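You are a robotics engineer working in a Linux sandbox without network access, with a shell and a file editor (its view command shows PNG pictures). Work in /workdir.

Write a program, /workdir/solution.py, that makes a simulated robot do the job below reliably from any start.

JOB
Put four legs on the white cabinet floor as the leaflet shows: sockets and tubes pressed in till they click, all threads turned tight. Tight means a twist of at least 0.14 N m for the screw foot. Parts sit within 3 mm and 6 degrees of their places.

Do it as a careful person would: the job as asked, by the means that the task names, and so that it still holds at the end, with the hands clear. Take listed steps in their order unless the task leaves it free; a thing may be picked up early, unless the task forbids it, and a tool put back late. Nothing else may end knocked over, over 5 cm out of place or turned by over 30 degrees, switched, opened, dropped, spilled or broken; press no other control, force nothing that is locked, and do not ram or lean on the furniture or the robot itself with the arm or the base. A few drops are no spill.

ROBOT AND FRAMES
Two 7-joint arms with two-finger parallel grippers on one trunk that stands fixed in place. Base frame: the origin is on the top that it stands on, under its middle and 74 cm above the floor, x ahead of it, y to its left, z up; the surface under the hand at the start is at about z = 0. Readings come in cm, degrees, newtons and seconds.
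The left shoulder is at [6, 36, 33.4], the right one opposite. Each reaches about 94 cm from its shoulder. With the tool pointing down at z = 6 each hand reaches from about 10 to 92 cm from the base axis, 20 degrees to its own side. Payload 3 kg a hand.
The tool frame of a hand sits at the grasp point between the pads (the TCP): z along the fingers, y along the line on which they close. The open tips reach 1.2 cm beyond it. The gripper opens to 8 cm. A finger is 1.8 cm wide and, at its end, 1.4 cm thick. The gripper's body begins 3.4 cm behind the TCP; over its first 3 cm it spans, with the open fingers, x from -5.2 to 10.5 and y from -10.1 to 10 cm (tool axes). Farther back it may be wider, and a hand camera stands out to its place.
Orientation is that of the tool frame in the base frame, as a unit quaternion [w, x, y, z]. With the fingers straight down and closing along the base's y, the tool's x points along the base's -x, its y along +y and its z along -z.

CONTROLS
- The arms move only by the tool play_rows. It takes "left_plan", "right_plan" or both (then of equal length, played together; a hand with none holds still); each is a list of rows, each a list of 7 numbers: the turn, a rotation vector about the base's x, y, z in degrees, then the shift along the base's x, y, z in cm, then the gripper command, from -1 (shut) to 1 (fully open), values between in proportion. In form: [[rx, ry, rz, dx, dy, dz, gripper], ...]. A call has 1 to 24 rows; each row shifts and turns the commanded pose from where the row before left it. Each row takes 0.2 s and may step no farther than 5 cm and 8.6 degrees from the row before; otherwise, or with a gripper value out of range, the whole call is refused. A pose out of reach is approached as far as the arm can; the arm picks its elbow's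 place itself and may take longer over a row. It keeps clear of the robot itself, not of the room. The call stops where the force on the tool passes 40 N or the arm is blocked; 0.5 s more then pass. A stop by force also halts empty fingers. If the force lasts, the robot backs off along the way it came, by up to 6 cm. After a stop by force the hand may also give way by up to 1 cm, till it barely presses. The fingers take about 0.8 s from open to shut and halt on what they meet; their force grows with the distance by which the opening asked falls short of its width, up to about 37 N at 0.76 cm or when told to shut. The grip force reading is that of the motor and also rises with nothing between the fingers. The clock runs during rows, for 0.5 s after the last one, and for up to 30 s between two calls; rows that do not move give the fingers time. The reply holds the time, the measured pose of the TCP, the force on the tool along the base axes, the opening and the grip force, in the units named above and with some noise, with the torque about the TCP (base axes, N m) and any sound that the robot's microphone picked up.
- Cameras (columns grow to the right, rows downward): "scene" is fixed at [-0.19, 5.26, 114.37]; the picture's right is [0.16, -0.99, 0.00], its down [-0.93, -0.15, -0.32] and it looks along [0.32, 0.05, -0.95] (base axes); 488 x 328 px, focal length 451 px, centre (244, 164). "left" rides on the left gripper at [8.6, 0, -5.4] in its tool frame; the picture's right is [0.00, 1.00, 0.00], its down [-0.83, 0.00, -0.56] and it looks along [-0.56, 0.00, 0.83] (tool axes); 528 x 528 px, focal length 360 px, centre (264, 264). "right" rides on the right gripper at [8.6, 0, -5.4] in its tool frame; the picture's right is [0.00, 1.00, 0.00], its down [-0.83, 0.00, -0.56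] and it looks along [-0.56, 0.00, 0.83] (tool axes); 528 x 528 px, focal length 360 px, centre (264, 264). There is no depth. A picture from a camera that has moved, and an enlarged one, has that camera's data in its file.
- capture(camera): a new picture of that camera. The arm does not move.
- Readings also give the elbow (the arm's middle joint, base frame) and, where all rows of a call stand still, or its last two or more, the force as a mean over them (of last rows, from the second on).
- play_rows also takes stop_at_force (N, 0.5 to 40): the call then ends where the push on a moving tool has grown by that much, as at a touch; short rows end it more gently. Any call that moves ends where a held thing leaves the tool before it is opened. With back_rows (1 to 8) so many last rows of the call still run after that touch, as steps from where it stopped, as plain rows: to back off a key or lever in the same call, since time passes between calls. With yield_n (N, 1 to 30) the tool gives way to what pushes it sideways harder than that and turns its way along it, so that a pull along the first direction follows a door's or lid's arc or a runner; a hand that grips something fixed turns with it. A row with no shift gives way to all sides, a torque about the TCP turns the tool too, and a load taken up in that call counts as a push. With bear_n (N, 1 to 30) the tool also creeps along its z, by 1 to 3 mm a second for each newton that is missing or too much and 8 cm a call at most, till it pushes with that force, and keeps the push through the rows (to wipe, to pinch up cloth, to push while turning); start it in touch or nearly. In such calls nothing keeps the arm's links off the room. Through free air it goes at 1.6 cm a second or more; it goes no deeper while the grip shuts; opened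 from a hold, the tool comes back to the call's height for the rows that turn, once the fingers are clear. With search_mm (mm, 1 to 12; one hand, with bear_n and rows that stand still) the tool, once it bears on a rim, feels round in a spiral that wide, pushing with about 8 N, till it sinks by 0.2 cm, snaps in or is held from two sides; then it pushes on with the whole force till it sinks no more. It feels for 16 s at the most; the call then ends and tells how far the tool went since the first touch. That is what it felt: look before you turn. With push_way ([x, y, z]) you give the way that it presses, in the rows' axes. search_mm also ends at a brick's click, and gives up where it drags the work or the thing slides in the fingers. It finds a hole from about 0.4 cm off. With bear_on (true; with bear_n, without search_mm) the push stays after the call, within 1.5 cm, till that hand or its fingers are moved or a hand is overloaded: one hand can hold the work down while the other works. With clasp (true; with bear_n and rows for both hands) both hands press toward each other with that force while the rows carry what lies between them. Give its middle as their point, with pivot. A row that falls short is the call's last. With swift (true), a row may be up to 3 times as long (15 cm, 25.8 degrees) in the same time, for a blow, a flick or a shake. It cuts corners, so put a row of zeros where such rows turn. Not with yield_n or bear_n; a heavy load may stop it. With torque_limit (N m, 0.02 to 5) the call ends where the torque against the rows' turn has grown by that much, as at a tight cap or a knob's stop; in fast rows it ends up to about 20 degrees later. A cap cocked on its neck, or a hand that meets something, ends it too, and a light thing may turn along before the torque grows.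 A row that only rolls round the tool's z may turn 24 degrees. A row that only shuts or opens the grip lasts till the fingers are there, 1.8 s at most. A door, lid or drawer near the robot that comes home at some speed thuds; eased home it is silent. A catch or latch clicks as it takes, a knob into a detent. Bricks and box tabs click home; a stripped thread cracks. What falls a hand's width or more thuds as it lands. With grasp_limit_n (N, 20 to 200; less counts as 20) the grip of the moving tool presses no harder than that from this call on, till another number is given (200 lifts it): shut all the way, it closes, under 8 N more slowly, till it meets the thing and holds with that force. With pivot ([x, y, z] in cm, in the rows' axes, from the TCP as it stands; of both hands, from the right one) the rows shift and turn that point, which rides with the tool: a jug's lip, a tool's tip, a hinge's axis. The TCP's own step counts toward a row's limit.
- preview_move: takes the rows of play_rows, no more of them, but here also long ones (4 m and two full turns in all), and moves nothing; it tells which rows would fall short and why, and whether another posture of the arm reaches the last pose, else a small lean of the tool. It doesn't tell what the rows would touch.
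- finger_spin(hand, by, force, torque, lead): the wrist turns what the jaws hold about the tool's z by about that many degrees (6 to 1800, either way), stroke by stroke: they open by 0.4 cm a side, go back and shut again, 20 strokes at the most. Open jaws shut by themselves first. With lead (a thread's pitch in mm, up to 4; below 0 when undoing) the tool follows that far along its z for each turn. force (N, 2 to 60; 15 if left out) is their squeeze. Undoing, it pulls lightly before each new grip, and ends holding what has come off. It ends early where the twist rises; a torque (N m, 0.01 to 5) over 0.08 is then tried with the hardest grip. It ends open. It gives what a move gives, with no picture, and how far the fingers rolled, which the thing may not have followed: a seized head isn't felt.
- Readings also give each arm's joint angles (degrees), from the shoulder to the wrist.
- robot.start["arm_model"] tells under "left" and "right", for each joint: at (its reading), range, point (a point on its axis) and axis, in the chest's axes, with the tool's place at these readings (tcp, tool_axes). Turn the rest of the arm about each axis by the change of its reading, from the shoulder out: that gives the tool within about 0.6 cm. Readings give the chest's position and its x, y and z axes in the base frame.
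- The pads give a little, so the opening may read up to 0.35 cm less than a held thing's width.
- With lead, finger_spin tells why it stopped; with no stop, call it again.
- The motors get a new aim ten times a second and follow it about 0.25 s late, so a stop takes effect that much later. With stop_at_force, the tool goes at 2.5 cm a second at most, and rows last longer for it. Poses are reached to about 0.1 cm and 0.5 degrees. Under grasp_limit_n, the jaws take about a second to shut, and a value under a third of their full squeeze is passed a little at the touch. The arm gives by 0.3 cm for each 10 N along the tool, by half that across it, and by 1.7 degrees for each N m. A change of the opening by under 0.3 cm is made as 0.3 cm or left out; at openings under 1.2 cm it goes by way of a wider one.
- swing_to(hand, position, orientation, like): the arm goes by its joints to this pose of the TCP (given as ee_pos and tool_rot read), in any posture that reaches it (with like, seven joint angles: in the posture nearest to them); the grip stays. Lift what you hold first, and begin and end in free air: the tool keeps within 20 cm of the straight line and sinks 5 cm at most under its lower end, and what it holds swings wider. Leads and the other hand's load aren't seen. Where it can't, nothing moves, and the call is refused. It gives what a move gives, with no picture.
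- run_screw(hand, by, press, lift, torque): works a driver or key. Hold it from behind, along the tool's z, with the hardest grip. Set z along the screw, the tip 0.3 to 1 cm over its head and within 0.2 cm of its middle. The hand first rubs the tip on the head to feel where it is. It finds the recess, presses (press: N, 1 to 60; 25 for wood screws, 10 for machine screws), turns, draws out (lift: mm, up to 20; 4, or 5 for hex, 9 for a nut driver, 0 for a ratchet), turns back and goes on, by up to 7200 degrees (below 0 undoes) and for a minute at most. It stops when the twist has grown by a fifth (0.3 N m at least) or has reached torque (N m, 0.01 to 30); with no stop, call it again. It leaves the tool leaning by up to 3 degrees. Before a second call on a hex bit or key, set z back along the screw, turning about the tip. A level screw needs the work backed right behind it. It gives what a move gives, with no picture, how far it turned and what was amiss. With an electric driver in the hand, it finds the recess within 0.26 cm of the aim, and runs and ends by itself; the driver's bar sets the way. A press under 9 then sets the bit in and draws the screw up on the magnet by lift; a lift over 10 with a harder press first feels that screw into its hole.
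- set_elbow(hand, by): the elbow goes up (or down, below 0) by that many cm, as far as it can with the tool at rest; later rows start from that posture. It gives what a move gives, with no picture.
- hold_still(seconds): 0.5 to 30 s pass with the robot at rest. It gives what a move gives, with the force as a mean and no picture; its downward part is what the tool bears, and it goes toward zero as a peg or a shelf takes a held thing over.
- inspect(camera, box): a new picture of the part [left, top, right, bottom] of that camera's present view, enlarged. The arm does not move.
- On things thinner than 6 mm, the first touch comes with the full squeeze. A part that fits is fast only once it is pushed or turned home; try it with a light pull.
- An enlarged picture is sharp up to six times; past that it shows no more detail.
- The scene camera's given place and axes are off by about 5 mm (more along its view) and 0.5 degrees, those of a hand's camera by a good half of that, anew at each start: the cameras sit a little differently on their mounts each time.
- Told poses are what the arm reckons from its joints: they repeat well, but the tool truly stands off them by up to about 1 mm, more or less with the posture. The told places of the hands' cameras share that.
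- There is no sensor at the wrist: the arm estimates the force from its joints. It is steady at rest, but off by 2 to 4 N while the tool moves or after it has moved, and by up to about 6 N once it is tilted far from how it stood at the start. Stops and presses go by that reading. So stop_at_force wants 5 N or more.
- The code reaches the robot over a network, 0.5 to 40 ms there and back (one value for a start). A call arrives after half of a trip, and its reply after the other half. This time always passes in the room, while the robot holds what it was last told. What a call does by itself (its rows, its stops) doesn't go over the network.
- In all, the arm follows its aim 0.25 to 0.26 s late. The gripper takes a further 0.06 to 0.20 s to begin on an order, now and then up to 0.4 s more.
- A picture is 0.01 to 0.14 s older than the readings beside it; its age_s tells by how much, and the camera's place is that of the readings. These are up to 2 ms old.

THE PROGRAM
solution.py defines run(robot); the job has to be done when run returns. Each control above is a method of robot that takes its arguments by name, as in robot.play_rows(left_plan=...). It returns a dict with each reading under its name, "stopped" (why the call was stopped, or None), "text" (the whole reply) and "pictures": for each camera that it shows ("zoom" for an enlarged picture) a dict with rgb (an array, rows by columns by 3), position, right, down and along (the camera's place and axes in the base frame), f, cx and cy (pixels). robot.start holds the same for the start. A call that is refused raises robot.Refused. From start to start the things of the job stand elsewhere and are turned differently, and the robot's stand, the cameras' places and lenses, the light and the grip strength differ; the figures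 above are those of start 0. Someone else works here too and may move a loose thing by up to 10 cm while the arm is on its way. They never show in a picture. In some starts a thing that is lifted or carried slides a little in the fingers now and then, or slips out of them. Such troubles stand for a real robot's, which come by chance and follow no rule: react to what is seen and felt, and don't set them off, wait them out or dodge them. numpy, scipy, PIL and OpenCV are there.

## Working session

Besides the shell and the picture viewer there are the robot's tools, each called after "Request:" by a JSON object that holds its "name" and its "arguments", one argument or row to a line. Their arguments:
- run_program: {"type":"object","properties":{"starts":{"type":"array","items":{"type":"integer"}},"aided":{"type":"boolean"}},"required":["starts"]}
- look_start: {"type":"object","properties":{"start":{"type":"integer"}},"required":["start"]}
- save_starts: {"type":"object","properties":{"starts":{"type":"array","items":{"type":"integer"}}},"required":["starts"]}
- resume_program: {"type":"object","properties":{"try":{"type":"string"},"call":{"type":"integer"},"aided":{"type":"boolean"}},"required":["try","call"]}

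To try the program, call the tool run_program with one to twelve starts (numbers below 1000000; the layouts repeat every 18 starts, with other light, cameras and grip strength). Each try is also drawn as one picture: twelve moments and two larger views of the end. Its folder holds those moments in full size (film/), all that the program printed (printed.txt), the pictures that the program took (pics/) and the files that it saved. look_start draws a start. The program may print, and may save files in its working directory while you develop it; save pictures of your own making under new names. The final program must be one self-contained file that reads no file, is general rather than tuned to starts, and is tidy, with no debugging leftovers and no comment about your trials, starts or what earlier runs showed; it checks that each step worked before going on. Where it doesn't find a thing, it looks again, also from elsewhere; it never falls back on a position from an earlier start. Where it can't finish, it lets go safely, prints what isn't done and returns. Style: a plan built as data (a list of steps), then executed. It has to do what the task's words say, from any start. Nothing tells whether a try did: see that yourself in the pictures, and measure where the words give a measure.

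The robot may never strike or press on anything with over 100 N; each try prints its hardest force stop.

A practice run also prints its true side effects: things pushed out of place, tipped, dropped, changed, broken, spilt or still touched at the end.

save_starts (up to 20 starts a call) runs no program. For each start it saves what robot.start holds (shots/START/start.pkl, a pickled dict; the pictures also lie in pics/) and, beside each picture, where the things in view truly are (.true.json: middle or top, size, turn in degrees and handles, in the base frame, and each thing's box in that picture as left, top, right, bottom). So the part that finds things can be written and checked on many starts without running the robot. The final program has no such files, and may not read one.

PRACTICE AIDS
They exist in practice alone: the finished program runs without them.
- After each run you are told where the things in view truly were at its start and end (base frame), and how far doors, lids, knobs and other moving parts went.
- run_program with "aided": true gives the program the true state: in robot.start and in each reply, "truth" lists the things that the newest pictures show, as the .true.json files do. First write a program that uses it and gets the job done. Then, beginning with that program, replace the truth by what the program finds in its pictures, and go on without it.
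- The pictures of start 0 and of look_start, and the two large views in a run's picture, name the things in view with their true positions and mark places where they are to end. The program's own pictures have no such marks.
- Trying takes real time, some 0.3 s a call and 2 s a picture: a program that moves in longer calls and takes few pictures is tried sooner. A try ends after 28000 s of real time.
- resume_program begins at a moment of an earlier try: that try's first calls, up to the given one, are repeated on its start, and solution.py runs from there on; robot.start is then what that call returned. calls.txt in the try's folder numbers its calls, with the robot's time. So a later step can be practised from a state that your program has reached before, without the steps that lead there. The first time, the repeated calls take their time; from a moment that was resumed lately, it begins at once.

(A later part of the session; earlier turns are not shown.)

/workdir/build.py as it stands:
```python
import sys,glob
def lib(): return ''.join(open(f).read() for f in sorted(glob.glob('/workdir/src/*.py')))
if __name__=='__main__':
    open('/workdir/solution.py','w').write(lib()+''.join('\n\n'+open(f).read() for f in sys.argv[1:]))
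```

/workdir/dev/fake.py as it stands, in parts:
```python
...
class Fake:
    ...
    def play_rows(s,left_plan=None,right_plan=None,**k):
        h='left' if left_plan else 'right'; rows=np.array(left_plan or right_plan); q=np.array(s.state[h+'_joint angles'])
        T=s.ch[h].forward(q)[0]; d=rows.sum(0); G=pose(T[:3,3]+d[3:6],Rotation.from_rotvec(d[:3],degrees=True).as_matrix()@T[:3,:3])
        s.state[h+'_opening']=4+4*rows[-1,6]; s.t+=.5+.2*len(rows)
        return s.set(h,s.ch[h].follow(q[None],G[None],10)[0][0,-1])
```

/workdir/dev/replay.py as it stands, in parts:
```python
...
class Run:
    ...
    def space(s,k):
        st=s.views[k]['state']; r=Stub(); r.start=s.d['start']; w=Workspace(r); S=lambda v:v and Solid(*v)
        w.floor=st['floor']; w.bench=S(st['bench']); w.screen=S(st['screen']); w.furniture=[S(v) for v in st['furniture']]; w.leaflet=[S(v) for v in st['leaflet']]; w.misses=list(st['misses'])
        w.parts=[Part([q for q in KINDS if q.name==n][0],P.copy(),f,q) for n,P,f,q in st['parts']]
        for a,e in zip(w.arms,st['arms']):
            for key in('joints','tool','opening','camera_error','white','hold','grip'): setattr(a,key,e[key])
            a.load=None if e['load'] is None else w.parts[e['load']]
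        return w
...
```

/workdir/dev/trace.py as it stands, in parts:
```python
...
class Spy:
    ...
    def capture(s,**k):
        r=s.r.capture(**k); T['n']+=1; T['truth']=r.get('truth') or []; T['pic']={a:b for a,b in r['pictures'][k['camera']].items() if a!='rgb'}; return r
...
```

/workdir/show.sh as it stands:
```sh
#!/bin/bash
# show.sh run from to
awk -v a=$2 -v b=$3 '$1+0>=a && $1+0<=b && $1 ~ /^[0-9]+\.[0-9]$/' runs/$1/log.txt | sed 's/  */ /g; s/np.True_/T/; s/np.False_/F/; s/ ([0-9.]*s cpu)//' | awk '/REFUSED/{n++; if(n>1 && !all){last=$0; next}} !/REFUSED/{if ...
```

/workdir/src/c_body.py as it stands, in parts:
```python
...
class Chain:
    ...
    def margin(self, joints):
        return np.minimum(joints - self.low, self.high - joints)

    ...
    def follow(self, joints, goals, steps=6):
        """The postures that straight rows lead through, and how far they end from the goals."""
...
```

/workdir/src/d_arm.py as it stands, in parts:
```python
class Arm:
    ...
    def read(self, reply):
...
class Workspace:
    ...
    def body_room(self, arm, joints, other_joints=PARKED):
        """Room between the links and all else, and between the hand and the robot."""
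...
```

```bash
cd /workdir && cat src/i_skills.py src/j_plan.py dev/trace.py dev/replay.py
```

```text
# --------------------------------------------------------------------------------------------
# Taking a part and putting it down
# --------------------------------------------------------------------------------------------

AWKWARD = 9.0       # a grasp that costs more is weighed against laying the part down anew
DETOUR = 5.0        # what it costs to do so
SKEWS = (-40, -20, 20, 40)


def cheapest(grasps):
    return min(filter(None, grasps), default=None,
               key=lambda grasp: grasp.cost + DETOUR * (not grasp.fitting))


def choose_grasp(space, parts, kind, places):
    """The best grasp for fitting one of some parts, or else for laying one down in the open."""
    options = list(itertools.product(space.arms, parts))
    direct = cheapest(plan_grasp(space, arm, part, places) for arm, part in options if part.kind is kind)
    if direct and direct.cost < AWKWARD:
        return direct
    for skews in ((0,), SKEWS):
        aside = cheapest(plan_grasp(space, arm, part, *resting_places(space, arm, part), skews, False)
                         for arm, part in options if part.kind is TUBE or skews is not SKEWS)
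        if direct or aside:
            return cheapest([direct, aside])
    return None


def next_grasp(space, kind, places):
    """A grasp on what lies on the place, else on a part of the kind, else on what hems one in."""
    def within(gap, points):
        return [part for part in space.loose() if clearance(part.solids(), points).min() < gap]

    spare = len(LEG_PLACES) - sum(part.fitted and part.kind is kind for part in space.parts)
    wanted = sorted(space.loose([kind]), key=lambda part: -part.quality)[:spare]
    if not wanted:
        raise Setback(f'no {kind.name} was found')
    groups = [within(1.0, place_points(places[0], kind.points)) or wanted,
              within(3.5, place_points(wanted[0].pose, kind.points))]
    for parts in groups:
        grasp = choose_grasp(space, parts, kind, places)
        if grasp:
            return grasp
    raise Setback(f'no {kind.name} lies so that it can be grasped')


def reach_for(space, kind, places):
    """Choose a part, make sure of how it lies, and bring an open hand before it."""
    grasp = next_grasp(space, kind, places)
    part, views = grasp.part, look_closely(space, grasp.arm, grasp.part)
    recognise(space, part, views)
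    for _ in range(3):
        grasp = choose_grasp(space, [part], kind, places)
        if not grasp:
            break
        space.travel(grasp.arm, grasp.posture)
        grasp.arm.open_to(8)
        views = views[-2:] + [take_view(space, grasp.arm)]
        if recognise(space, part, views):
            return grasp
    raise Setback(f'no grasp was found for the {part.kind.name} as it lies')


def draw_back(arm, opening):
    """Open the fingers and draw them back along themselves."""
    arm.open_to(opening)
    arm.load = None
    arm.move(backed_off(arm.tool, STAND_OFF), stop_at_force=15)


def pick_up(space, grasp):
    arm, part = grasp.arm, grasp.part
    goal = part.pose @ grasp.tool
    arm.move(backed_off(goal, STAND_OFF - 1))
    arm.open_to(grasp.opening)
    if not arm.move(goal, stop_at_force=10):
        arm.settle_at(goal, within=0.08)
    if arm.is_at(goal, 0.5):
        arm.open_to(0)
    if abs(arm.opening - grasp.width) > 0.45:
        space.misses.append(goal)
        draw_back(arm, grasp.opening)
        raise Setback(f'the fingers did not close on the {part.kind.name} as planned')
    arm.load, arm.hold = part, grasp.hold
    arm.move(shifted(arm.tool, LIFT * UP), stop_at_force=20)
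    if arm.opening < EMPTY_OPENING:
        space.misses.append(goal)
    arm.check_load()


def carry(space, arm, targets, costs=0.0):
    """Bring the load above the best of some poses, and give that pose."""
    for _ in range(4):
        found = plan_release(space, arm, arm.load, arm.hold, arm.opening, targets, costs)
        if not found:
            break
        space.travel(arm, found[2])
        if look_at_load(space, arm) < 0.7:
            return found[1]
    raise Setback(f'the {arm.load.kind.name} cannot be put down as it is held')


def holding_at(arm, target, height):
    """The tool's pose that has the load some cm above a pose."""
    return shifted(target, height * UP) @ np.linalg.inv(arm.hold)


def lay_aside(space, arm):
    """Lay the load down where there is room all round it."""
    target = carry(space, arm, *resting_places(space, arm, arm.load))
    arm.move(holding_at(arm, target, 1.5))
    arm.move(holding_at(arm, target, -0.3), pace=0.2, stop_at_force=5)
    arm.check_load()
    draw_back(arm, arm.opening + LET_GO)


# --------------------------------------------------------------------------------------------
# Fitting a part
# --------------------------------------------------------------------------------------------

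def offsets_from(places, where):
    """How far a pose is aside of a place and above it, and turned against the nearest one."""
    shift = where[:3, 3] - places[0, :3, 3]
    turned = np.linalg.norm(difference(places, where)[1], axis=1).min()
    return np.linalg.norm(shift[:2]), shift[2], tilt_of(where) if len(places) > 2 else turned


def stands_in(places, part):
    """Whether a part has gone into its place, be it fast or not."""
    aside, above, turned = offsets_from(places, part.pose)
    return aside < 0.6 and -0.6 < above < part.kind.loose + 0.45 and turned < 10


def clicked(arm):
    return any('snap' in sound or 'click' in sound for sound in arm.sounds)


def put_in(space, arm, places):
    """Put the load into its place, feeling for the hole, and push it home if it will go."""
    part, kind = arm.load, arm.load.kind
    for _ in range(3):
        target = carry(space, arm, places)
        for _ in range(3):
            arm.move(holding_at(arm, target, kind.entry + 0.7))
            if look_at_load(space, arm) < 0.2:
                break
        arm.settle_at(holding_at(arm, target, kind.entry + 0.5))
        arm.sounds.clear()
        arm.move(holding_at(arm, target, kind.loose - 0.3), pace=0.25, stop_at_force=6)
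        arm.check_load()
        arm.play(np.zeros((3, 6)), bear_n=kind.push, search_mm=4, push_way=[0, 0, -1])
        arm.check_load()
        part.fitted = kind is not FOOT and clicked(arm)
        if not part.fitted:
            look_at_load(space, arm)
        if part.fitted or stands_in(places, part):
            draw_back(arm, arm.opening + LET_GO)
            part.pose = shifted(target, 0 if part.fitted else kind.loose * UP)
            return part
        arm.move(shifted(arm.tool, (kind.entry + 2) * UP), stop_at_force=15)
        arm.check_load()
    raise Setback(f'the {kind.name} did not go into its place')


def stand_over(space, part, places):
    """Bring a hand, fingers down, above a part that stands in its place, and look at it."""
    top = places[0, :3, 3] + (part.kind.loose + part.kind.points[:, 2].max()) * UP
    tools = pose(top + (STAND_OFF - 1) * UP, tool_rotation(SPINS[::3]))
    options = [(space.best_posture(arm, tools, onward=[shifted(tools, -STAND_OFF * UP)]), arm)
               for arm in space.arms]
    options = [(found[0], found[2][0], arm) for found, arm in options if found]
    if not options:
        raise Setback(f'no hand can be brought over the {part.kind.name}')
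    _, posture, arm = min(options, key=lambda option: option[0])
    space.travel(arm, np.append(posture[:6], 0))    # the wrist in the middle of its range
    arm.open_to(8)
    check_in_place(space, part, places, [take_view(space, arm)])
    return arm


def upright(tool):
    """The nearest rotation to the tool's that has the fingers straight down."""
    return frame_from(-UP, tool[:3, 0])[:, [1, 2, 0]]


def check_in_place(space, part, places, views):
    part.pose, part.quality = fit(part, views, space.things(but=part), STANDING_DOUBT, by_colour=False)
    if part.quality < BORNE_OUT or not stands_in(places, part):
        raise Setback(f'the {part.kind.name} was not seen standing in its place')


def press_home(space, part, places):
    """Press on a part's rim with the fingertips, harder each time, till it clicks."""
    arm = stand_over(space, part, places)
    radius, rim = part.kind.mouths[0]
    above = pose(places[0, :3, 3] + (rim + 3) * UP, upright(arm.tool))
    arm.open_to(2 * radius - 0.7)
    arm.sounds.clear()
    for pace in (0.12, 0.25, 0.4):
        arm.settle_at(above, within=0.08)
        arm.move(shifted(above, -2.5 * UP), pace=0.3, stop_at_force=6)
        arm.move(shifted(arm.tool, -2.4 * UP), pace=pace)
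        arm.move(above)
        if clicked(arm):
            break
    arm.move(shifted(above, 4 * UP))
    if not clicked(arm):
        raise Setback(f'the {part.kind.name} did not click')
    part.pose, part.fitted = nearest_place(places, part), True


def nearest_place(places, part):
    return places[np.argmin(np.linalg.norm(difference(places, part.pose)[1], axis=1))]


def screw_tight(space, part, places):
    """Turn a foot down by its head till the twist rises, and see that it is right down."""
    arm = stand_over(space, part, places)
    width, head, _ = part.kind.grips[0]
    home = places[0, :3, 3] + (head + PAD_MIDDLE) * UP
    above = np.clip(offsets_from(places, part.pose)[1], 0, part.kind.loose)
    goal = pose(home + above * UP, upright(arm.tool))
    arm.open_to(width + 2)
    if not arm.move(goal, stop_at_force=10):
        arm.settle_at(goal)
    tight = False
    for turns in (5, 1) if arm.is_at(goal) else ():
        reply = arm.call('finger_spin', hand=arm.name, by=360 * turns, lead=10 * THREAD_PITCH,
                         torque=TIGHTENING_TORQUE)
        tight = 'rose to the torque' in reply['text']
        if tight or arm.tool[2, 3] < home[2] - 0.2:
            break
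    part.pose = shifted(part.pose, (arm.tool - goal)[2, 3] * UP)
    draw_back(arm, width + 2.5)
    check_in_place(space, part, places, [take_view(space, arm)])
    if not tight or offsets_from(places, part.pose)[1] > 0.4:
        raise Setback('the foot has not been turned right down and tight')
    part.pose, part.fitted = nearest_place(places, part), True


def fit_part(space, kind, leg, fasten):
    """Bring a part of some kind to a leg, unless one stands there already, and make it fast."""
    places = homes(space, kind, leg)
    part = next((part for part in space.loose([kind]) if stands_in(places, part)), None)
    for _ in range(0 if part else 5):
        grasp = reach_for(space, kind, places)
        pick_up(space, grasp)
        if grasp.fitting:
            part = put_in(space, grasp.arm, places)
            break
        lay_aside(space, grasp.arm)
    if not part:
        raise Setback(f'no {kind.name} came to lie so that it can be fitted')
    if not part.fitted:
        fasten(space, part, places)


# --------------------------------------------------------------------------------------------
# The plan
# --------------------------------------------------------------------------------------------

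def check_legs(space):
    """Look at each leg from two sides and measure how its parts sit."""
    for name, leg in LEGS.items():
        parts = [part for part in space.parts
                 if part.fitted and stands_in(homes(space, part.kind, leg), part)]
        arm = space.arms[int(leg[1] < 0)]
        views = look_closely(space, arm, parts[1])
        for part in parts:
            where, quality = fit(part, views, space.things(but=part), STANDING_DOUBT, by_colour=False)
            aside, above, turned = offsets_from(homes(space, part.kind, leg), where)
            if quality < BORNE_OUT or np.hypot(aside, above) > 0.3 or turned > 6:
                raise Setback(f'the {part.kind.name} of the {name} leg was not seen to sit right')


def free_hands(space):
    """Lay down whatever a hand holds; where there is no better place, right below it."""
    for arm in space.arms:
        try:
            if arm.load:
                lay_aside(space, arm)
        except Setback:
            if arm.load:
                arm.move(shifted(arm.tool, -arm.tool[2, 3] * UP), stop_at_force=6)
                draw_back(arm, arm.opening + LET_GO)


def withdraw(space):
    free_hands(space)
    for arm in sorted(space.arms, key=lambda arm: -np.abs(arm.joints - PARKED).max()):
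        space.park(arm)


@dataclass
class Step:
    name: str
    action: object
    arguments: tuple = ()


PLAN = [
    Step('find the cabinet floor and the parts', take_bearings),
    *(Step(f'press in the {name} socket', fit_part, (SOCKET, leg, press_home)) for name, leg in LEGS.items()),
    *(Step(f'press in the {name} tube', fit_part, (TUBE, leg, press_home)) for name, leg in LEGS.items()),
    *(Step(f'screw in the {name} foot', fit_part, (FOOT, leg, screw_tight)) for name, leg in LEGS.items()),
    Step('check the legs', check_legs),
]
ATTEMPTS = 7


def carry_out(space, step):
    """Try a step till it has worked; after a setback, begin with empty hands and a fresh look."""
    for attempt in range(ATTEMPTS):
        try:
            if attempt and space.loose():
                free_hands(space)
                survey(space)
            step.action(space, *step.arguments)
            return True
        except Setback as setback:
            print(f'Setback in "{step.name}": {setback}.')
    return False


def run(robot):
    space, to_do = Workspace(robot), list(PLAN)
    while to_do and carry_out(space, to_do[0]):
        to_do.pop(0)
    not_done = [step.name for step in to_do]
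    try:
        withdraw(space)
    except Setback as setback:
        not_done.append(f'draw the arms back ({setback})')
    print(f'Not done: {"; ".join(not_done)}.' if not_done else 'All four legs are fitted and tight.')
import pickle, time, sys, traceback
np.set_printoptions(suppress=True,precision=2,linewidth=200)
T={'t':0,'views':[],'n':0,'truth':[],'f':None,'depth':0}
def log(*a):
    if T['f'] is None: T['f']=open('log.txt','w')
    print('%6.1f %s'%(T['t'],' '*T['depth']),*a,file=T['f'],flush=True)
def pd(p): return '%s %s t%d q%.2f'%(p.kind.name,p.middle,round(tilt_of(p.pose)),p.quality)
def td(p):
    ts=[t for t in T['truth'] if t['name'].endswith(p.kind.name)]
    if not ts: return ''
    t=min(ts,key=lambda t:np.linalg.norm(p.middle-t['centre']))
    return 'err %s tilt %.1f/%s'%(p.middle-t['centre'],tilt_of(p.pose),t['tilt'])
def gd(g):
    if not g: return '-'
    W=g.part.pose@g.tool; G=np.linalg.inv(g.hold); k=np.hypot(*G[:2,3])/max(np.hypot(*G[:2,2]),1e-6) if np.hypot(*G[:2,2])>0.01 else .3
    return '%s %s %s c%.1f w%.1f z%.1f s%.1f p%d slant%d o%.1f'%(g.arm.name,pd(g.part),'fit' if g.fitting else 'ASIDE',g.cost,g.width,G[2,3]+k*G[2,2],k-.3,round(angle_between(G[:3,2],-UP)*np.sign(G[2,0]+1e-6)),round(angle_between(W[:3,2],-UP)),g.opening)
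_call=Arm.call
def call(self,control,**k):
    r=_call(self,control,**k); T['t']=r.get('time',T['t']); T['n']+=1
    ex=[l for l in r.get('text','').splitlines() if l.startswith(('heard','stopped','fingers','strokes')) or 'since' in l]
    opts={a:b for a,b in k.items() if a not in('left_plan','right_plan','hand','position','orientation','like','seconds')}
    if ex or r.get('stopped'):
        log('.',control[:6],list(opts.values())[:2],self.tool[:3,3],'F',self.force,'o%.2f'%self.opening,[e.replace('the force on the tool changed by as much as was asked','felt').replace('tool went since the first touch','went').split(';')[0][:70] for e in ex] or r.get('stopped') or '')
    return r
Arm.call=call
_sw=Arm.swing
def swing(self,q):
    q0=self.joints; ok=_sw(self,q); T['n']+=ok
    if not ok: log('REFUSED',q0.round(),q.round())
    elif np.abs(self.joints-q).max()>20: log('OFF POSTURE',self.joints.round(),q.round())
    return ok
Arm.swing=swing
def snapshot(space):
    S=lambda s:s and (s.pose,s.half,s.rounding)
    return dict(floor=space.floor,bench=S(space.bench),screen=S(space.screen),furniture=[S(s) for s in space.furniture],leaflet=[S(s) for s in space.leaflet],misses=list(space.misses),
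        parts=[(p.kind.name,p.pose.copy(),p.fitted,p.quality) for p in space.parts],
        arms=[dict(joints=a.joints,tool=a.tool,opening=a.opening,camera_error=a.camera_error,white=a.white,hold=a.hold,grip=a.grip,load=space.parts.index(a.load) if a.load in space.parts else None) for a in space.arms])
class Spy:
    def __init__(s,r): s.r=r
    def __getattr__(s,n): return getattr(s.r,n)
    def capture(s,**k):
        r=s.r.capture(**k); T['n']+=1; T['truth']=r.get('truth') or []; T['pic']={a:b for a,b in r['pictures'][k['camera']].items() if a!='rgb'}; return r
_take=take_view
def take_view(space,arm):
    v=_take(space,arm); v.k=len(T['views'])
    T['views'].append(dict(by=sys._getframe(1).f_code.co_name,arm=arm.name,pic=T['pic'],truth=T['truth'],state=snapshot(space),t=T['t'],n=T['n']))
    return v
def wrap(name,before=None,after=None):
    f=globals()[name]
    def g(*a,**k):
        if before: log(name,before(*a,**k))
        t0=time.process_time(); T['depth']+=1
        try: r=f(*a,**k)
        except Setback as e:
            if not hasattr(e,'told'): e.told=1; log('SETBACK in',name,':',e,'view',len(T['views'])-1,'call',T['n'])
            raise
        finally: T['depth']-=1
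        if after: log(name,'->',after(r,*a,**k),'(%.1fs cpu)'%(time.process_time()-t0))
        return r
    globals()[name]=g
    for s in PLAN:
        if s.action is f: s.action=g
        s.arguments=tuple(g if x is f else x for x in s.arguments)
wrap('note_parts',after=lambda r,space,views:'views %s\n'%[v.k for v in views]+'\n'.join('            '+pd(p) for p in space.loose()))
wrap('calibrate',after=lambda r,views,fl:(r[0][:3,3],len(r[1]),np.std(r[1]).round(2)))
wrap('next_grasp',after=lambda r,*a:gd(r))
wrap('recognise',after=lambda r,space,part,views:(r,[v.k for v in views],pd(part),td(part),'last %.2f'%fit(part,views[-1:],space.things(but=part),reaches=(0.2,))[1]))
wrap('reach_for')
wrap('pick_up',before=lambda space,g:gd(g),after=lambda r,space,g:'o%.2f'%g.arm.opening)
def lad(r,space,arm):
    T['views'][-1]['hold']=arm.hold
    v=T['last']; return 'v%d moved %.2f hold %s axis %s q%.2f %s'%(len(T['views'])-1,r,arm.hold[:3,3],arm.hold[:3,2],fit(arm.load,[v],space.things(),reaches=(0.2,),by_colour=False)[1],td(arm.load))
_t2=take_view
def take_view(space,arm):
    T['last']=_t2(space,arm); T['views'][-1]['by']=sys._getframe(1).f_code.co_name; return T['last']
wrap('look_at_load',after=lad)
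wrap('carry'); wrap('lay_aside',before=lambda *a:'',after=lambda r,*a:'')
_db=draw_back
def draw_back(arm,opening):
    if arm.load: log('let go',pd(arm.load),'tool',arm.tool[:3,3]); T['views'][-1].setdefault('letgo',[]).append((arm.tool,arm.hold))
    _db(arm,opening)
wrap('put_in',after=lambda r,*a:(r.fitted,pd(r)))
wrap('check_in_place',after=lambda r,space,part,places,views:([v.k for v in views],pd(part),np.array(offsets_from(places,part.pose)),td(part)))
wrap('press_home',before=lambda *a:''); wrap('screw_tight',before=lambda *a:'')
wrap('fit_part',before=lambda space,kind,leg,f:'======== %s %s call %d'%(kind.name,leg,T['n']))
_of=offsets_from
def offsets_from(places,where):
    r=_of(places,where)
    if sys._getframe(1).f_code.co_name=='check_legs': log('final',where[:3,3],np.array(r),'q%.2f'%sys._getframe(1).f_locals['quality'])
    return r
wrap('check_legs',before=lambda *a:'',after=lambda *a:'ok'); wrap('survey',before=lambda *a:'')
wrap('take_bearings',after=lambda r,space:(space.bench.low,space.bench.high))
_run=run
def run(robot):
    try: _run(Spy(robot))
    except Exception: log(traceback.format_exc()); print(traceback.format_exc())
    finally:
        log('END cpu %.0f'%time.process_time(),'views',len(T['views']))
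        pickle.dump(dict(start={k:v for k,v in robot.start.items() if k!='pictures'},views=T['views']),open('trace.pkl','wb'))
import build,sys,pickle,glob,time,json; exec(build.lib()); exec(open('/workdir/dev/data.py').read())
class Run:
    def __init__(s,name):
        s.path=sorted(glob.glob('/workdir/runs/*'+name))[-1]; s.d=pickle.load(open(s.path+'/trace.pkl','rb')); s.views=s.d['views']
        s.pics=[f for f in sorted(glob.glob(s.path+'/pics/*.png'),key=lambda f:int(f.split('/')[-1].split('_')[0])) if not f.split('/')[-1].startswith('000_')]
    def space(s,k):
        st=s.views[k]['state']; r=Stub(); r.start=s.d['start']; w=Workspace(r); S=lambda v:v and Solid(*v)
        w.floor=st['floor']; w.bench=S(st['bench']); w.screen=S(st['screen']); w.furniture=[S(v) for v in st['furniture']]; w.leaflet=[S(v) for v in st['leaflet']]; w.misses=list(st['misses'])
        w.parts=[Part([q for q in KINDS if q.name==n][0],P.copy(),f,q) for n,P,f,q in st['parts']]
        for a,e in zip(w.arms,st['arms']):
            for key in('joints','tool','opening','camera_error','white','hold','grip'): setattr(a,key,e[key])
            a.load=None if e['load'] is None else w.parts[e['load']]
        return w
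    def view(s,k,w=None,like=None):
        own=s.space(k); e=s.views[k]; a=own.arms[e['arm']=='right']; p=dict(e['pic']); p['rgb']=np.asarray(Image.open(s.pics[k]).convert('RGB'))
        v=View(p,a,own.other(a)); v.k=k; v.e=e; w=w or own; v.arm=w.arms[e['arm']=='right']
        if v.arm.white is not None: v.rate_pixels(w.floor,w.bench,w.leaflet)
        return w,v
    def truth(s,k,p):
        ts=[t for t in s.views[k]['truth'] if t['name'].endswith(p.kind.name)]
        return min(ts,key=lambda t:np.linalg.norm(p.middle-t['centre'])) if ts else None
def overlay(v,p,occ=(),crop=(84,168,444,528),z=1.4):
    im=255*np.clip(v.rgb/255,0,1)**0.6; M=np.array([[z,0,-z*crop[0]],[0,z,-z*crop[1]]]); im=cv2.warpAffine(im,M,(int(z*(crop[2]-crop[0])),int(z*(crop[3]-crop[1]))),flags=cv2.INTER_CUBIC)
    o=Outline(p,v,list(occ))
    for q,out in zip(v.project(place_points(p.pose,o.points))*z+M[:,2],o.outer): cv2.circle(im,tuple(np.round(q*8).astype(int)),10,(255,0,0) if out else (0,255,255),-1,shift=3)
    cv2.putText(im,'v%d'%v.k,(4,16),0,0.6,(255,255,0),2)
    return im
```

```bash
cd /workdir && ls runs/024_start5 && grep -n "SETBACK" runs/024_start*/log.txt | cut -c1-200; head -c 1500 runs/024_start5/calls.txt
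```

```text
calls.txt
film
film.png
log.txt
pics
printed.txt
solution.py
trace.pkl
runs/024_start0/log.txt:163: 915.4    SETBACK in screw_tight : the foot has not been turned right down and tight view 80 call 451
runs/024_start0/log.txt:192:1155.1    SETBACK in screw_tight : the foot has not been turned right down and tight view 100 call 543
runs/024_start1/log.txt:34: 152.6     SETBACK in carry : the socket slipped out of the fingers view 24 call 109
runs/024_start1/log.txt:90: 368.6     SETBACK in carry : the socket cannot be put down as it is held view 57 call 259
runs/024_start1/log.txt:194: 913.3    SETBACK in screw_tight : the foot has not been turned right down and tight view 105 call 541
runs/024_start1/log.txt:225:1144.9    SETBACK in screw_tight : the foot has not been turned right down and tight view 126 call 635
runs/024_start1/log.txt:254:1391.4    SETBACK in screw_tight : the foot has not been turned right down and tight view 146 call 732
runs/024_start1/log.txt:280:1536.5     SETBACK in carry : the foot slipped out of the fingers view 165 call 819
runs/024_start1/log.txt:312:1773.3    SETBACK in screw_tight : the foot has not been turned right down and tight view 187 call 923
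runs/024_start2/log.txt:106: 514.9    SETBACK in pick_up : the fingers did not close on the tube as planned view 53 call 317
runs/024_start2/log.txt:127: 514.9   SETBACK in survey : the right arm refused the way that was planned view 53 call 321
runs/024_start2/log.txt:158: 575.2    SETBACK in reach_for : the right arm refused the way that was planned view 64 call 364
runs/024_start2/log.txt:173: 684.1    SETBACK in pick_up : the fingers did not close on the tube as planned view 77 call 424
runs/024_start2/log.txt:175: 684.1   SETBACK in survey : no free way was found for the right arm view 77 call 424
runs/024_start2/log.txt:177: 684.1   SETBACK in survey : no free way was found for the right arm view 77 call 424
runs/024_start2/log.txt:179: 684.1   SETBACK in survey : no free way was found for the right arm view 77 call 424
runs/024_start3/log.txt:125: 499.9    SETBACK in reach_for : the left arm refused the way that was planned view 56 call 317
runs/024_start3/log.txt:135: 499.9   SETBACK in survey : the left arm refused the way that was planned view 56 call 317
runs/024_start3/log.txt:145: 499.9   SETBACK in survey : the left arm refused the way that was planned view 56 call 317
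runs/024_start3/log.txt:188: 888.8    SETBACK in screw_tight : the foot has not been turned right down and tight view 82 call 443
runs/024_start3/log.txt:217:1110.8    SETBACK in screw_tight : the foot has not been turned right down and tight view 102 call 534
runs/024_start5/log.txt:65: 249.0     SETBACK in recognise : the socket was not recognised from close by view 34 call 174
runs/024_start5/log.txt:82: 317.5    SETBACK in pick_up : the fingers did not close on the socket as planned view 47 call 225
runs/024_start5/log.txt:136: 524.0    SETBACK in pick_up : the fingers did not close on the tube as planned view 76 call 372
runs/024_start5/log.txt:150: 596.0    SETBACK in pick_up : the fingers did not close on the tube as planned view 89 call 424
runs/024_start5/log.txt:219:1102.5    SETBACK in screw_tight : the foot has not been turned right down and tight view 125 call 625
runs/024_start5/log.txt:248:1331.8    SETBACK in screw_tight : the foot has not been turned right down and tight view 145 call 712
runs/024_start5/log.txt:279:1592.1   SETBACK in check_legs : the socket of the far right leg was not seen to sit right view 168 call 822
runs/024_start6/log.txt:90: 373.6     SETBACK in recognise : a foot no longer lies where it was seen view 48 call 247
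runs/024_start6/log.txt:179: 922.4    SETBACK in screw_tight : the foot has not been turned right down and tight view 96 call 496
runs/024_start6/log.txt:210:1148.9    SETBACK in screw_tight : the foot has not been turned right down and tight view 118 call 596
runs/024_start7/log.txt:60: 196.9     SETBACK in carry : the right arm refused the way that was planned view 29 call 139
runs/024_start7/log.txt:97: 328.5    SETBACK in pick_up : the fingers did not close on the socket as planned view 49 call 235
runs/024_start7/log.txt:208: 951.5    SETBACK in screw_tight : the foot has not been turned right down and tight view 101 call 512
runs/024_start7/log.txt:237:1176.7    SETBACK in screw_tight : the foot has not been turned right down and tight view 121 call 606
runs/024_start9/log.txt:57: 243.3    SETBACK in pick_up : the fingers did not close on the socket as planned view 34 call 167
runs/024_start9/log.txt:190:1062.8    SETBACK in screw_tight : the foot has not been turned right down and tight view 96 call 520
1 1.3 s play_rows
2 2.6 s play_rows
3 4.8 s swing_to
4 6.5 s swing_to
5 7.5 s hold_still
6 7.5 s capture
7 8.6 s swing_to
8 9.6 s hold_still
9 9.6 s capture
10 10.9 s swing_to
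11 11.9 s hold_still
12 11.9 s capture
13 13.4 s swing_to
14 14.4 s hold_still
15 14.4 s capture
16 15.8 s swing_to
17 16.8 s hold_still
18 16.8 s capture
19 18.3 s swing_to
20 19.3 s hold_still
21 19.3 s capture
22 21.8 s swing_to
23 23.1 s swing_to
24 24.1 s hold_still
25 24.1 s capture
26 26.3 s swing_to
27 27.3 s hold_still
28 27.3 s capture
29 29.3 s swing_to
30 30.3 s hold_still
31 30.3 s capture
32 31.4 s swing_to
33 34.0 s swing_to
34 36.4 s swing_to
35 39.7 s swing_to
36 41.9 s swing_to
37 42.9 s hold_still
38 42.9 s capture
39 45.3 s swing_to
40 46.3 s hold_still
41 46.3 s capture
42 48.1 s swing_to
43 49.1 s hold_still
44 49.1 s capture
45 50.3 s swing_to
46 51.3 s hold_still
47 51.3 s capture
48 52.9 s swing_to
49 53.9 s hold_still
50 53.9 s capture
51 56.7 s swing_to
52 58.1 s swing_to
53 59.1 s hold_still
54 59.1 s capture
55 61.5 s swing_to
56 62.5 s hold_still
57 62.5 s capture
58 64.1 s swing_to
59 65.1 s hold_still
60 65.1 s capture
61 82.5 s swing_to
62 83.6 s hold_still
63 83.6 s capture
64 86.1 s swing_to
65 87.1 s hold_still
66 87.1 s capture
67 90.4 s swing_to
68 91.1 s play_rows
69 92.1 s hold_still
70 92.1 s capture
71 93.4 s play_rows
72 94.5 s play_rows
73 97.4 s play_rows
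74 99.0 s play_rows
75 102.3 s play_rows
76 105.1 s swing_to
77 106.1 s hold_still
78 106.1 s capture
79 
```

```bash
cd /workdir && ./show.sh 024_start5 235 320 220; echo; ./show.sh 024_start5 500 680 220 | grep -v "^ *[a-z]" ; echo; ./show.sh 024_start7 300 400; echo;  ./show.sh 024_start9 215 320; sed -n 216,226p runs/024_start5/calls.txt
```

```text
 241.8 recognise -> (T, [32, 33], 'socket [ 18.35 -27.43 2.87] t20 q0.79', 'err [-0.05 0.17 0.07] tilt 19.9/20', 'last 0.79')
 249.0 SETBACK in recognise : the socket was not recognised from close by view 34 call 174
 249.0 survey 
 282.8 note_parts -> views [35, 36, 37, 38, 39, 40, 41, 42, 43, 44]
 282.8 fit_part ======== socket [ -7.5 -11.5 0. ] call 205
 282.8 next_grasp -> left socket [ 18.59 -27.64 2.96] t20 q0.96 fit c4.1 w3.9 z1.8 s-0.0 p-30 slant10 o6.1
 299.6 recognise -> (T, [45, 46], 'socket [ 18.4 -27.39 2.89] t20 q0.77', 'err [0. 0.21 0.09] tilt 20.4/20', 'last 0.73')
 306.4 recognise -> (T, [45, 46, 47], 'socket [ 18.39 -27.4 2.87] t20 q0.54', 'err [-0.01 0.2 0.07] tilt 19.8/20', 'last 0.18')
 306.4 pick_up left socket [ 18.39 -27.4 2.87] t20 q0.54 fit c4.5 w3.9 z1.8 s-0.0 p-30 slant10 o6.1
 317.5 SETBACK in pick_up : the fingers did not close on the socket as planned view 47 call 225
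 317.5 survey 

 507.8 recognise -> (T, [74, 75], 'tube [22.76 43.18 3.31] t92 q0.57', 'err [ 0.16 -0.02 0.11] tilt 92.0/90', 'last 0.74')
 513.6 recognise -> (T, [74, 75, 76], 'tube [22.69 43.17 3.23] t91 q0.47', 'err [ 0.09 -0.03 0.03] tilt 91.0/90', 'last 0.45')
 513.6 pick_up right tube [22.69 43.17 3.23] t91 q0.47 fit c5.8 w3.4 z2.0 s-0.0 p60 slant31 o5.6
 524.0 SETBACK in pick_up : the fingers did not close on the tube as planned view 76 call 372
 524.0 survey 
 556.2 note_parts -> views [77, 78, 79, 80, 81, 82, 83, 84, 85, 86]
 556.2 fit_part ======== tube [-7.5 11.5 0. ] call 403
 556.2 next_grasp -> right tube [22.49 43.44 2.97] t88 q0.59 fit c8.3 w3.4 z3.1 s0.0 p60 slant28 o5.6
 578.7 recognise -> (T, [87, 88], 'tube [22.71 43.21 3.22] t91 q0.68', 'err [0.11 0.01 0.02] tilt 90.9/90', 'last 0.74')
 585.0 recognise -> (T, [87, 88, 89], 'tube [22.67 43.19 3.2 ] t90 q0.54', 'err [ 0.07 -0.01 -0. ] tilt 90.4/90', 'last 0.45')
 585.0 pick_up right tube [22.67 43.19 3.2 ] t90 q0.54 fit c8.4 w3.4 z2.0 s-0.0 p60 slant30 o5.6
 596.0 SETBACK in pick_up : the fingers did not close on the tube as planned view 89 call 424
 596.0 survey 
 627.9 note_parts -> views [90, 91, 92, 93, 94, 95, 96, 97, 98, 99]
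 627.9 fit_part ======== tube [-7.5 11.5 0. ] call 455
 627.9 next_grasp -> left tube [22.54 43.16 3.07] t93 q0.56 fit c10.3 w3.4 z3.1 s0.0 p90 slant30 o4.4
 644.7 recognise -> (F, [100, 101], 'tube [22.6 43.34 3.28] t92 q0.70', 'err [0. 0.14 0.08] tilt 91.7/90', 'last 0.72')
 659.4 recognise -> (T, [100, 101, 102], 'tube [22.71 43.28 3.32] t92 q0.58', 'err [0.11 0.08 0.12] tilt 92.0/90', 'last 0.83')
 659.4 pick_up right tube [22.71 43.28 3.32] t92 q0.58 fit c9.9 w3.4 z3.1 s0.5 p-60 slant34 o4.4
 669.3 pick_up -> o3.31
 678.8 look_at_load -> v103 moved 0.20 hold [2.61 0.05 2.37] axis [-0.85 0.01 -0.52] q0.77 err [ 0.05 -0.1 0.04] tilt 1.8/3

 313.1 recognise -> (T, [47, 48], 'socket [ 19.3 -41.3 3.6] t1 q0.92', 'err [-0.1 0. 0. ] tilt 1.4/0', 'last 0.96')
 317.3 recognise -> (T, [47, 48, 49], 'socket [ 19.3 -41.31 3.64] t2 q0.92', 'err [-0.1 -0.01 0.04] tilt 1.8/0', 'last 1.06')
 317.3 pick_up left socket [ 19.3 -41.31 3.64] t2 q0.92 fit c5.2 w3.9 z1.8 s-0.0 p45 slant47 o6.1
 328.5 SETBACK in pick_up : the fingers did not close on the socket as planned view 49 call 235
 328.5 survey 
 360.5 note_parts -> views [50, 51, 52, 53, 54, 55, 56, 57, 58, 59]
 360.5 fit_part ======== socket [ -7.5 -11.5 0. ] call 266
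 360.5 next_grasp -> right socket [ 19.39 -41.14 3.78] t1 q1.03 fit c5.4 w3.9 z1.4 s-0.0 p45 slant45 o6.1
 375.3 recognise -> (T, [60, 61], 'socket [ 19.36 -41.15 3.6 ] t1 q0.87', 'err [-0.04 0.15 0. ] tilt 0.9/0', 'last 0.96')
 381.3 recognise -> (T, [60, 61, 62], 'socket [ 19.37 -41.13 3.61] t1 q0.96', 'err [-0.03 0.17 0.01] tilt 0.9/0', 'last 1.08')
 381.3 pick_up right socket [ 19.37 -41.13 3.61] t1 q0.96 fit c5.4 w3.9 z1.4 s-0.0 p45 slant46 o6.1
 392.7 pick_up -> o3.80
 392.7 REFUSED [ 15. -37. -21. 159. -56. 108. 36.] [-44. 45. 97. 152. -52. 98. 9.]

 227.4 recognise -> (T, [32, 33], 'socket [ 20.21 -27.04 2.93] t13 q0.80', 'err [-0.09 -0.04 0.03] tilt 12.7/14', 'last 0.77')
 232.8 recognise -> (T, [32, 33, 34], 'socket [ 20.21 -27.03 2.92] t13 q0.82', 'err [-0.09 -0.03 0.02] tilt 12.9/14', 'last 0.94')
 232.8 pick_up left socket [ 20.21 -27.03 2.92] t13 q0.82 fit c2.4 w3.9 z1.4 s0.0 p30 slant17 o6.1
 243.3 SETBACK in pick_up : the fingers did not close on the socket as planned view 34 call 167
 243.3 survey 
 274.3 note_parts -> views [35, 36, 37, 38, 39, 40, 41, 42, 43, 44]
 274.3 fit_part ======== socket [ -7.5 -11.5 0. ] call 198
 274.3 next_grasp -> left socket [ 20.19 -26.99 2.9 ] t12 q1.00 fit c2.3 w3.9 z1.4 s-0.0 p-15 slant5 o6.1
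 291.8 recognise -> (T, [45, 46], 'socket [ 20.21 -27.06 2.93] t13 q0.80', 'err [-0.09 -0.06 0.03] tilt 12.7/14', 'last 0.77')
 298.9 recognise -> (T, [45, 46, 47], 'socket [ 20.29 -27.08 2.99] t12 q0.72', 'err [-0.01 -0.08 0.09] tilt 11.8/14', 'last 0.72')
 298.9 pick_up left socket [ 20.29 -27.08 2.99] t12 q0.72 fit c2.9 w3.9 z1.4 s-0.0 p-15 slant5 o6.1
 310.0 pick_up -> o3.81
 312.8 look_at_load -> v48 moved 0.21 hold [0.48 0.02 1.7 ] axis [-0.28 -0. -0.96] q0.93 err [0.07 0.04 0.01] tilt 1.3/2
 314.8 look_at_load -> v49 moved 0.11 hold [0.53 0.04 1.74] axis [-0.29 -0. -0.96] q0.93 err [0.1 0.07 0.03] tilt 0.6/0
 318.6 . play_r [6] [26.29 -9.5 7.02] F [ 0.1 -2. 0. ] o3.81 ['stopped in row 5 (left hand): felt']
216 306.4 s hold_still
217 306.4 s capture
218 308.5 s play_rows
219 309.4 s play_rows
220 311.4 s play_rows
221 312.1 s play_rows
222 312.8 s play_rows
223 313.5 s play_rows
224 314.2 s play_rows
225 317.5 s play_rows
226 319.4 s swing_to
```

```bash
cd /workdir && cat > t.py <<'E'
exec(open('dev/replay.py').read())
for name,k in (('024_start5',47),('024_start5',76),('024_start5',89),('024_start7',49),('024_start9',34),('024_start2',53),('024_start2',77)):
    r=Run(name); e=r.views[k]; w=r.space(k); a=w.arms[e['arm']=='right']
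    n=r.views[k+1] if k+1<len(r.views) else None
    miss=r.space(k+1).misses[-1] if n else None
    print(name,k,e['n'],a.name,a.joints.round(),a.tool[:3,3].round(1),'room',w.body_room(a,a.joints).round(2))
    if miss is not None:
        path,m=a.chain.follow(a.joints[None],miss[None]); print('   goal',miss[:3,3].round(2),path[0,-1].round(),m.round(3),'room',w.body_room(a,path[0]).round(1), 'margin',a.chain.margin(path[0,-1]).round())
E
python t.py; sed -n 363,373p runs/024_start5/calls.txt;  sed -n 226,236p runs/024_start7/calls.txt; sed -n 158,168p runs/024_start9/calls.txt; sed -n 306,318p runs/024_start2/calls.txt
```

```text
024_start5 47 217 left [ 28.  52.  56. 102. -40.  52. -60.] [ 19.  -27.4  11.7] room 2.22
   goal [ 17.88 -27.62   4.86] [ 32.  58.  50. 101. -46.  45. -58.] [0.] room [2.3 2.5 2.7 3.  3.  2.9 2.9] margin [132.  41. 114.  73. 118.  78. 151.]
024_start5 76 364 right [ 37.  61.  44.  88. -23.  24. -44.] [25.7 38.1  9.4] room 3.7
   goal [23.75 41.3   3.46] [ 45.  71.  40.  76. -23.  25. -44.] [0.] room [3.7 3.5 3.3 3.3 3.3 3.5 3.5] margin [119.  28. 124.  70. 141.  58. 163.]
024_start5 89 416 right [ 38.  60.  42.  88. -22.  25. -44.] [25.6 38.2  9.5] room 3.7
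   goal [23.73 41.32  3.45] [ 46.  71.  40.  75. -22.  27. -44.] [0.] room [3.5 3.3 3.2 3.2 3.3 3.5 3.5] margin [118.  28. 124.  69. 142.  60. 163.]
024_start7 49 227 left [61. 54. 11. 78. 50. 50. 69.] [ 23.7 -38.3  10.5] room 3.7
   goal [ 19.53 -41.16   5.65] [65. 62. 12. 70. 50. 46. 70.] [0.] room [3.7 3.7 3.7 3.7 3.7 3.3 3.4] margin [ 99.  37. 152.  64. 114.  79.  49.]
024_start9 34 159 left [ 31.  49.  48.  99. -23.  52.  84.] [ 22.1 -26.9  11.3] room 3.32
   goal [ 19.98 -27.     4.57] [ 36.  55.  43.  99. -26.  45.  86.] [0.] room [3.1 3.  2.6 2.3 2.2 2.1 2.1] margin [128.  44. 121.  75. 138.  78.  33.]
024_start2 53 309 right [ -4.  -6. 150. 168. 150. -19.  68.] [ -0.5 -21.4   9.3] room 2.79
   goal [  1.27 -20.79   2.58] [-15. -19. 154. 168. 149.   3.  63.] [0.] room [2.4 2.1 2.  2.  2.1 2.2 2.2] margin [149.  80.  10.   6.  15.  36.  56.]
024_start2 77 416 right [ -3.  -6. 150. 168. 150. -19.  68.] [ -0.5 -21.4   9.3] room 2.75
363 513.6 s hold_still
364 513.6 s capture
365 515.0 s play_rows
366 515.9 s play_rows
367 517.9 s play_rows
368 518.6 s play_rows
369 519.3 s play_rows
370 520.0 s play_rows
371 520.7 s play_rows
372 524.0 s play_rows
373 526.8 s swing_to
226 317.3 s hold_still
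227 317.3 s capture
228 318.7 s play_rows
229 319.6 s play_rows
230 322.3 s play_rows
231 323.0 s play_rows
232 323.7 s play_rows
233 324.4 s play_rows
234 325.1 s play_rows
235 328.5 s play_rows
236 330.6 s swing_to
158 232.8 s hold_still
159 232.8 s capture
160 234.2 s play_rows
161 235.1 s play_rows
162 237.1 s play_rows
163 237.8 s play_rows
164 238.5 s play_rows
165 239.2 s play_rows
166 240.0 s play_rows
167 243.3 s play_rows
168 245.3 s swing_to
306 502.4 s swing_to
307 503.6 s play_rows
308 504.6 s hold_still
309 504.6 s capture
310 506.2 s play_rows
311 507.4 s play_rows
312 508.3 s play_rows
313 509.0 s play_rows
314 509.7 s play_rows
315 510.5 s play_rows
316 511.2 s play_rows
317 514.9 s play_rows
318 517.7 s swing_to
```

```bash
cd /workdir && cat > dev/x1.py <<'E'
def run(robot):
    print({k:v for k,v in robot.start.items() if k in('text',)})
    for h in ('left','right'):
        r=robot.hold_still(seconds=0.5)
        print(r['text'][-900:])
        break
E
cat > solution.py <<'E'
import numpy as np
from scipy.spatial.transform import Rotation as R
def run(robot):
    r=robot.hold_still(seconds=0.5)
    h='left' if r['left_ee_pos'][2]<r['right_ee_pos'][2] else 'right'
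    print(r['text'])
    w,x,y,z=r[h+'_tool_rot']; Z=R.from_quat([x,y,z,w]).as_matrix()[:,2]
    p=robot.preview_move(**{h+'_plan':[[0,0,0,*(Z*0.5),r[h+'_opening']/4-1]]*2}); print(p['text'])
    r=robot.play_rows(**{h+'_plan':[[0,0,0,*(Z*0.25),r[h+'_opening']/4-1]]*2}); print(r['text'])
    for c in ('scene',h): robot.capture(camera=c)
E
```

```text
(no output)
```

Request:
{"name": "resume_program", "arguments": {
  "try": "024_start9",
  "call": 165,
  "aided": true
}}

```text
start 9: the program ran to its end; ended at 241 s after 5 calls; force stops 0; side effects: none; picture: runs/025_start9/film.png
truly, at the start (base frame, cm): leg socket middle [28.0, 26.5, 3.8], turned -90.0 degrees; leg socket middle [28.0, 37.0, 3.8], turned -90.0 degrees; leg socket middle [26.2, -43.0, 2.0], turned -95.0 degrees; leg socket middle [20.3, -27.0, 2.9], turned 75.0 degrees; leg tube middle [42.3, 33.3, 3.2], turned -13.0 degrees; leg tube middle [34.6, 43.9, 3.2], turned -57.0 degrees; leg tube middle [42.7, -26.5, 3.2], turned -7.0 degrees; leg tube middle [52.7, -47.2, 1.7], turned 147.0 degrees; screw foot middle [46.7, 26.5, 3.8], turned -90.0 degrees; screw foot middle [51.1, 37.0, 3.8], turned 22.0 degrees; screw foot middle [46.7, -22.5, 3.8], turned -90.0 degrees; leg leaflet middle [63.3, 6.8, 13.3], turned -90.0 degrees; cabinet floor middle [33.7, 2.0, 2.4], turned -90.0 degrees; leg kit board middle [35.5, 2.0, 1.8], turned -90.0 degrees
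truly, at the end (base frame, cm): leg socket middle [41.2, 13.5, 4.3], turned -90.0 degrees; leg socket middle [26.2, 13.5, 4.3], turned -90.0 degrees; leg socket middle [20.3, -27.0, 2.9], turned 75.0 degrees; leg tube middle [42.7, -26.5, 3.2], turned -7.0 degrees; leg tube middle [52.7, -47.2, 1.7], turned 147.0 degrees; screw foot middle [51.1, 37.0, 3.8], turned 22.0 degrees; screw foot middle [46.7, -22.5, 3.8], turned -90.0 degrees; screw foot middle [54.0, -52.6, 2.3], turned 173.0 degrees; cabinet floor middle [33.7, 2.0, 2.4], turned -90.0 degrees; leg kit board middle [35.5, 2.0, 1.8], turned -90.0 degrees
time: 240.3
left_ee_pos: [20.62, -27.04, 6.68]
left_tool_rot: [-0.15, 0.006, 0.989, -0.008]
left_ft_force: [-1.0, 0.3, 0.9]
left_mean force: [-0.96, 0.42, 0.99]
left_wrist_torque: [0.14, -0.1, -0.13]
left_opening: 6.11
left_grasp_force: 0.1
left_joint angles: [34.3, 52.8, 44.5, 99.7, -24.6, 46.7, 84.7]
left_elbow: [26.49, 15.11, 47.8]
right_ee_pos: [48.97, -35.93, 70.8]
right_tool_rot: [0.276, -0.001, 0.961, 0.0]
right_ft_force: [2.7, 2.6, 2.5]
right_mean force: [2.73, 2.66, 2.46]
right_wrist_torque: [-0.21, 0.34, -0.05]
right_opening: 5.44
right_grasp_force: 0.1
right_joint angles: [0.5, -32.0, -0.2, 105.1, -0.2, 74.9, 0.1]
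right_elbow: [-3.79, -36.1, 64.61]
chest position: [0.01, 0.01, 33.4]
chest axes: [[1.0, 0.0, 0.0], [0.0, 1.0, 0.0], [0.0, 0.0, 1.0]]
left hand would fall short: row 1, 2 (row 1: the arm would meet the robot's body; short by 0.5 cm and 0.0 degrees; no clear posture reaches the last pose from here; it does with the tool turned by [-14.0, 0.0, 4.0] degrees about the base axes)
time: 241.2
left_ee_pos: [20.62, -27.04, 6.68]
left_tool_rot: [-0.15, 0.006, 0.989, -0.008]
left_ft_force: [-1.0, 0.5, 1.1]
left_wrist_torque: [0.12, -0.1, -0.13]
left_opening: 6.11
left_grasp_force: 0.0
left_joint angles: [34.3, 52.8, 44.5, 99.7, -24.6, 46.7, 84.7]
left_elbow: [26.49, 15.11, 47.8]
right_ee_pos: [48.97, -35.93, 70.8]
right_tool_rot: [0.276, -0.001, 0.961, 0.0]
right_ft_force: [2.7, 2.8, 2.4]
right_wrist_torque: [-0.23, 0.34, -0.05]
right_opening: 5.44
right_grasp_force: 0.0
right_joint angles: [0.5, -32.0, -0.2, 105.1, -0.2, 74.9, 0.1]
right_elbow: [-3.79, -36.1, 64.61]
left joints allow a turn about the tool's z of: [20.0, 0.0]
chest position: [0.01, 0.01, 33.4]
chest axes: [[1.0, 0.0, 0.0], [0.0, 1.0, 0.0], [0.0, 0.0, 1.0]]
```

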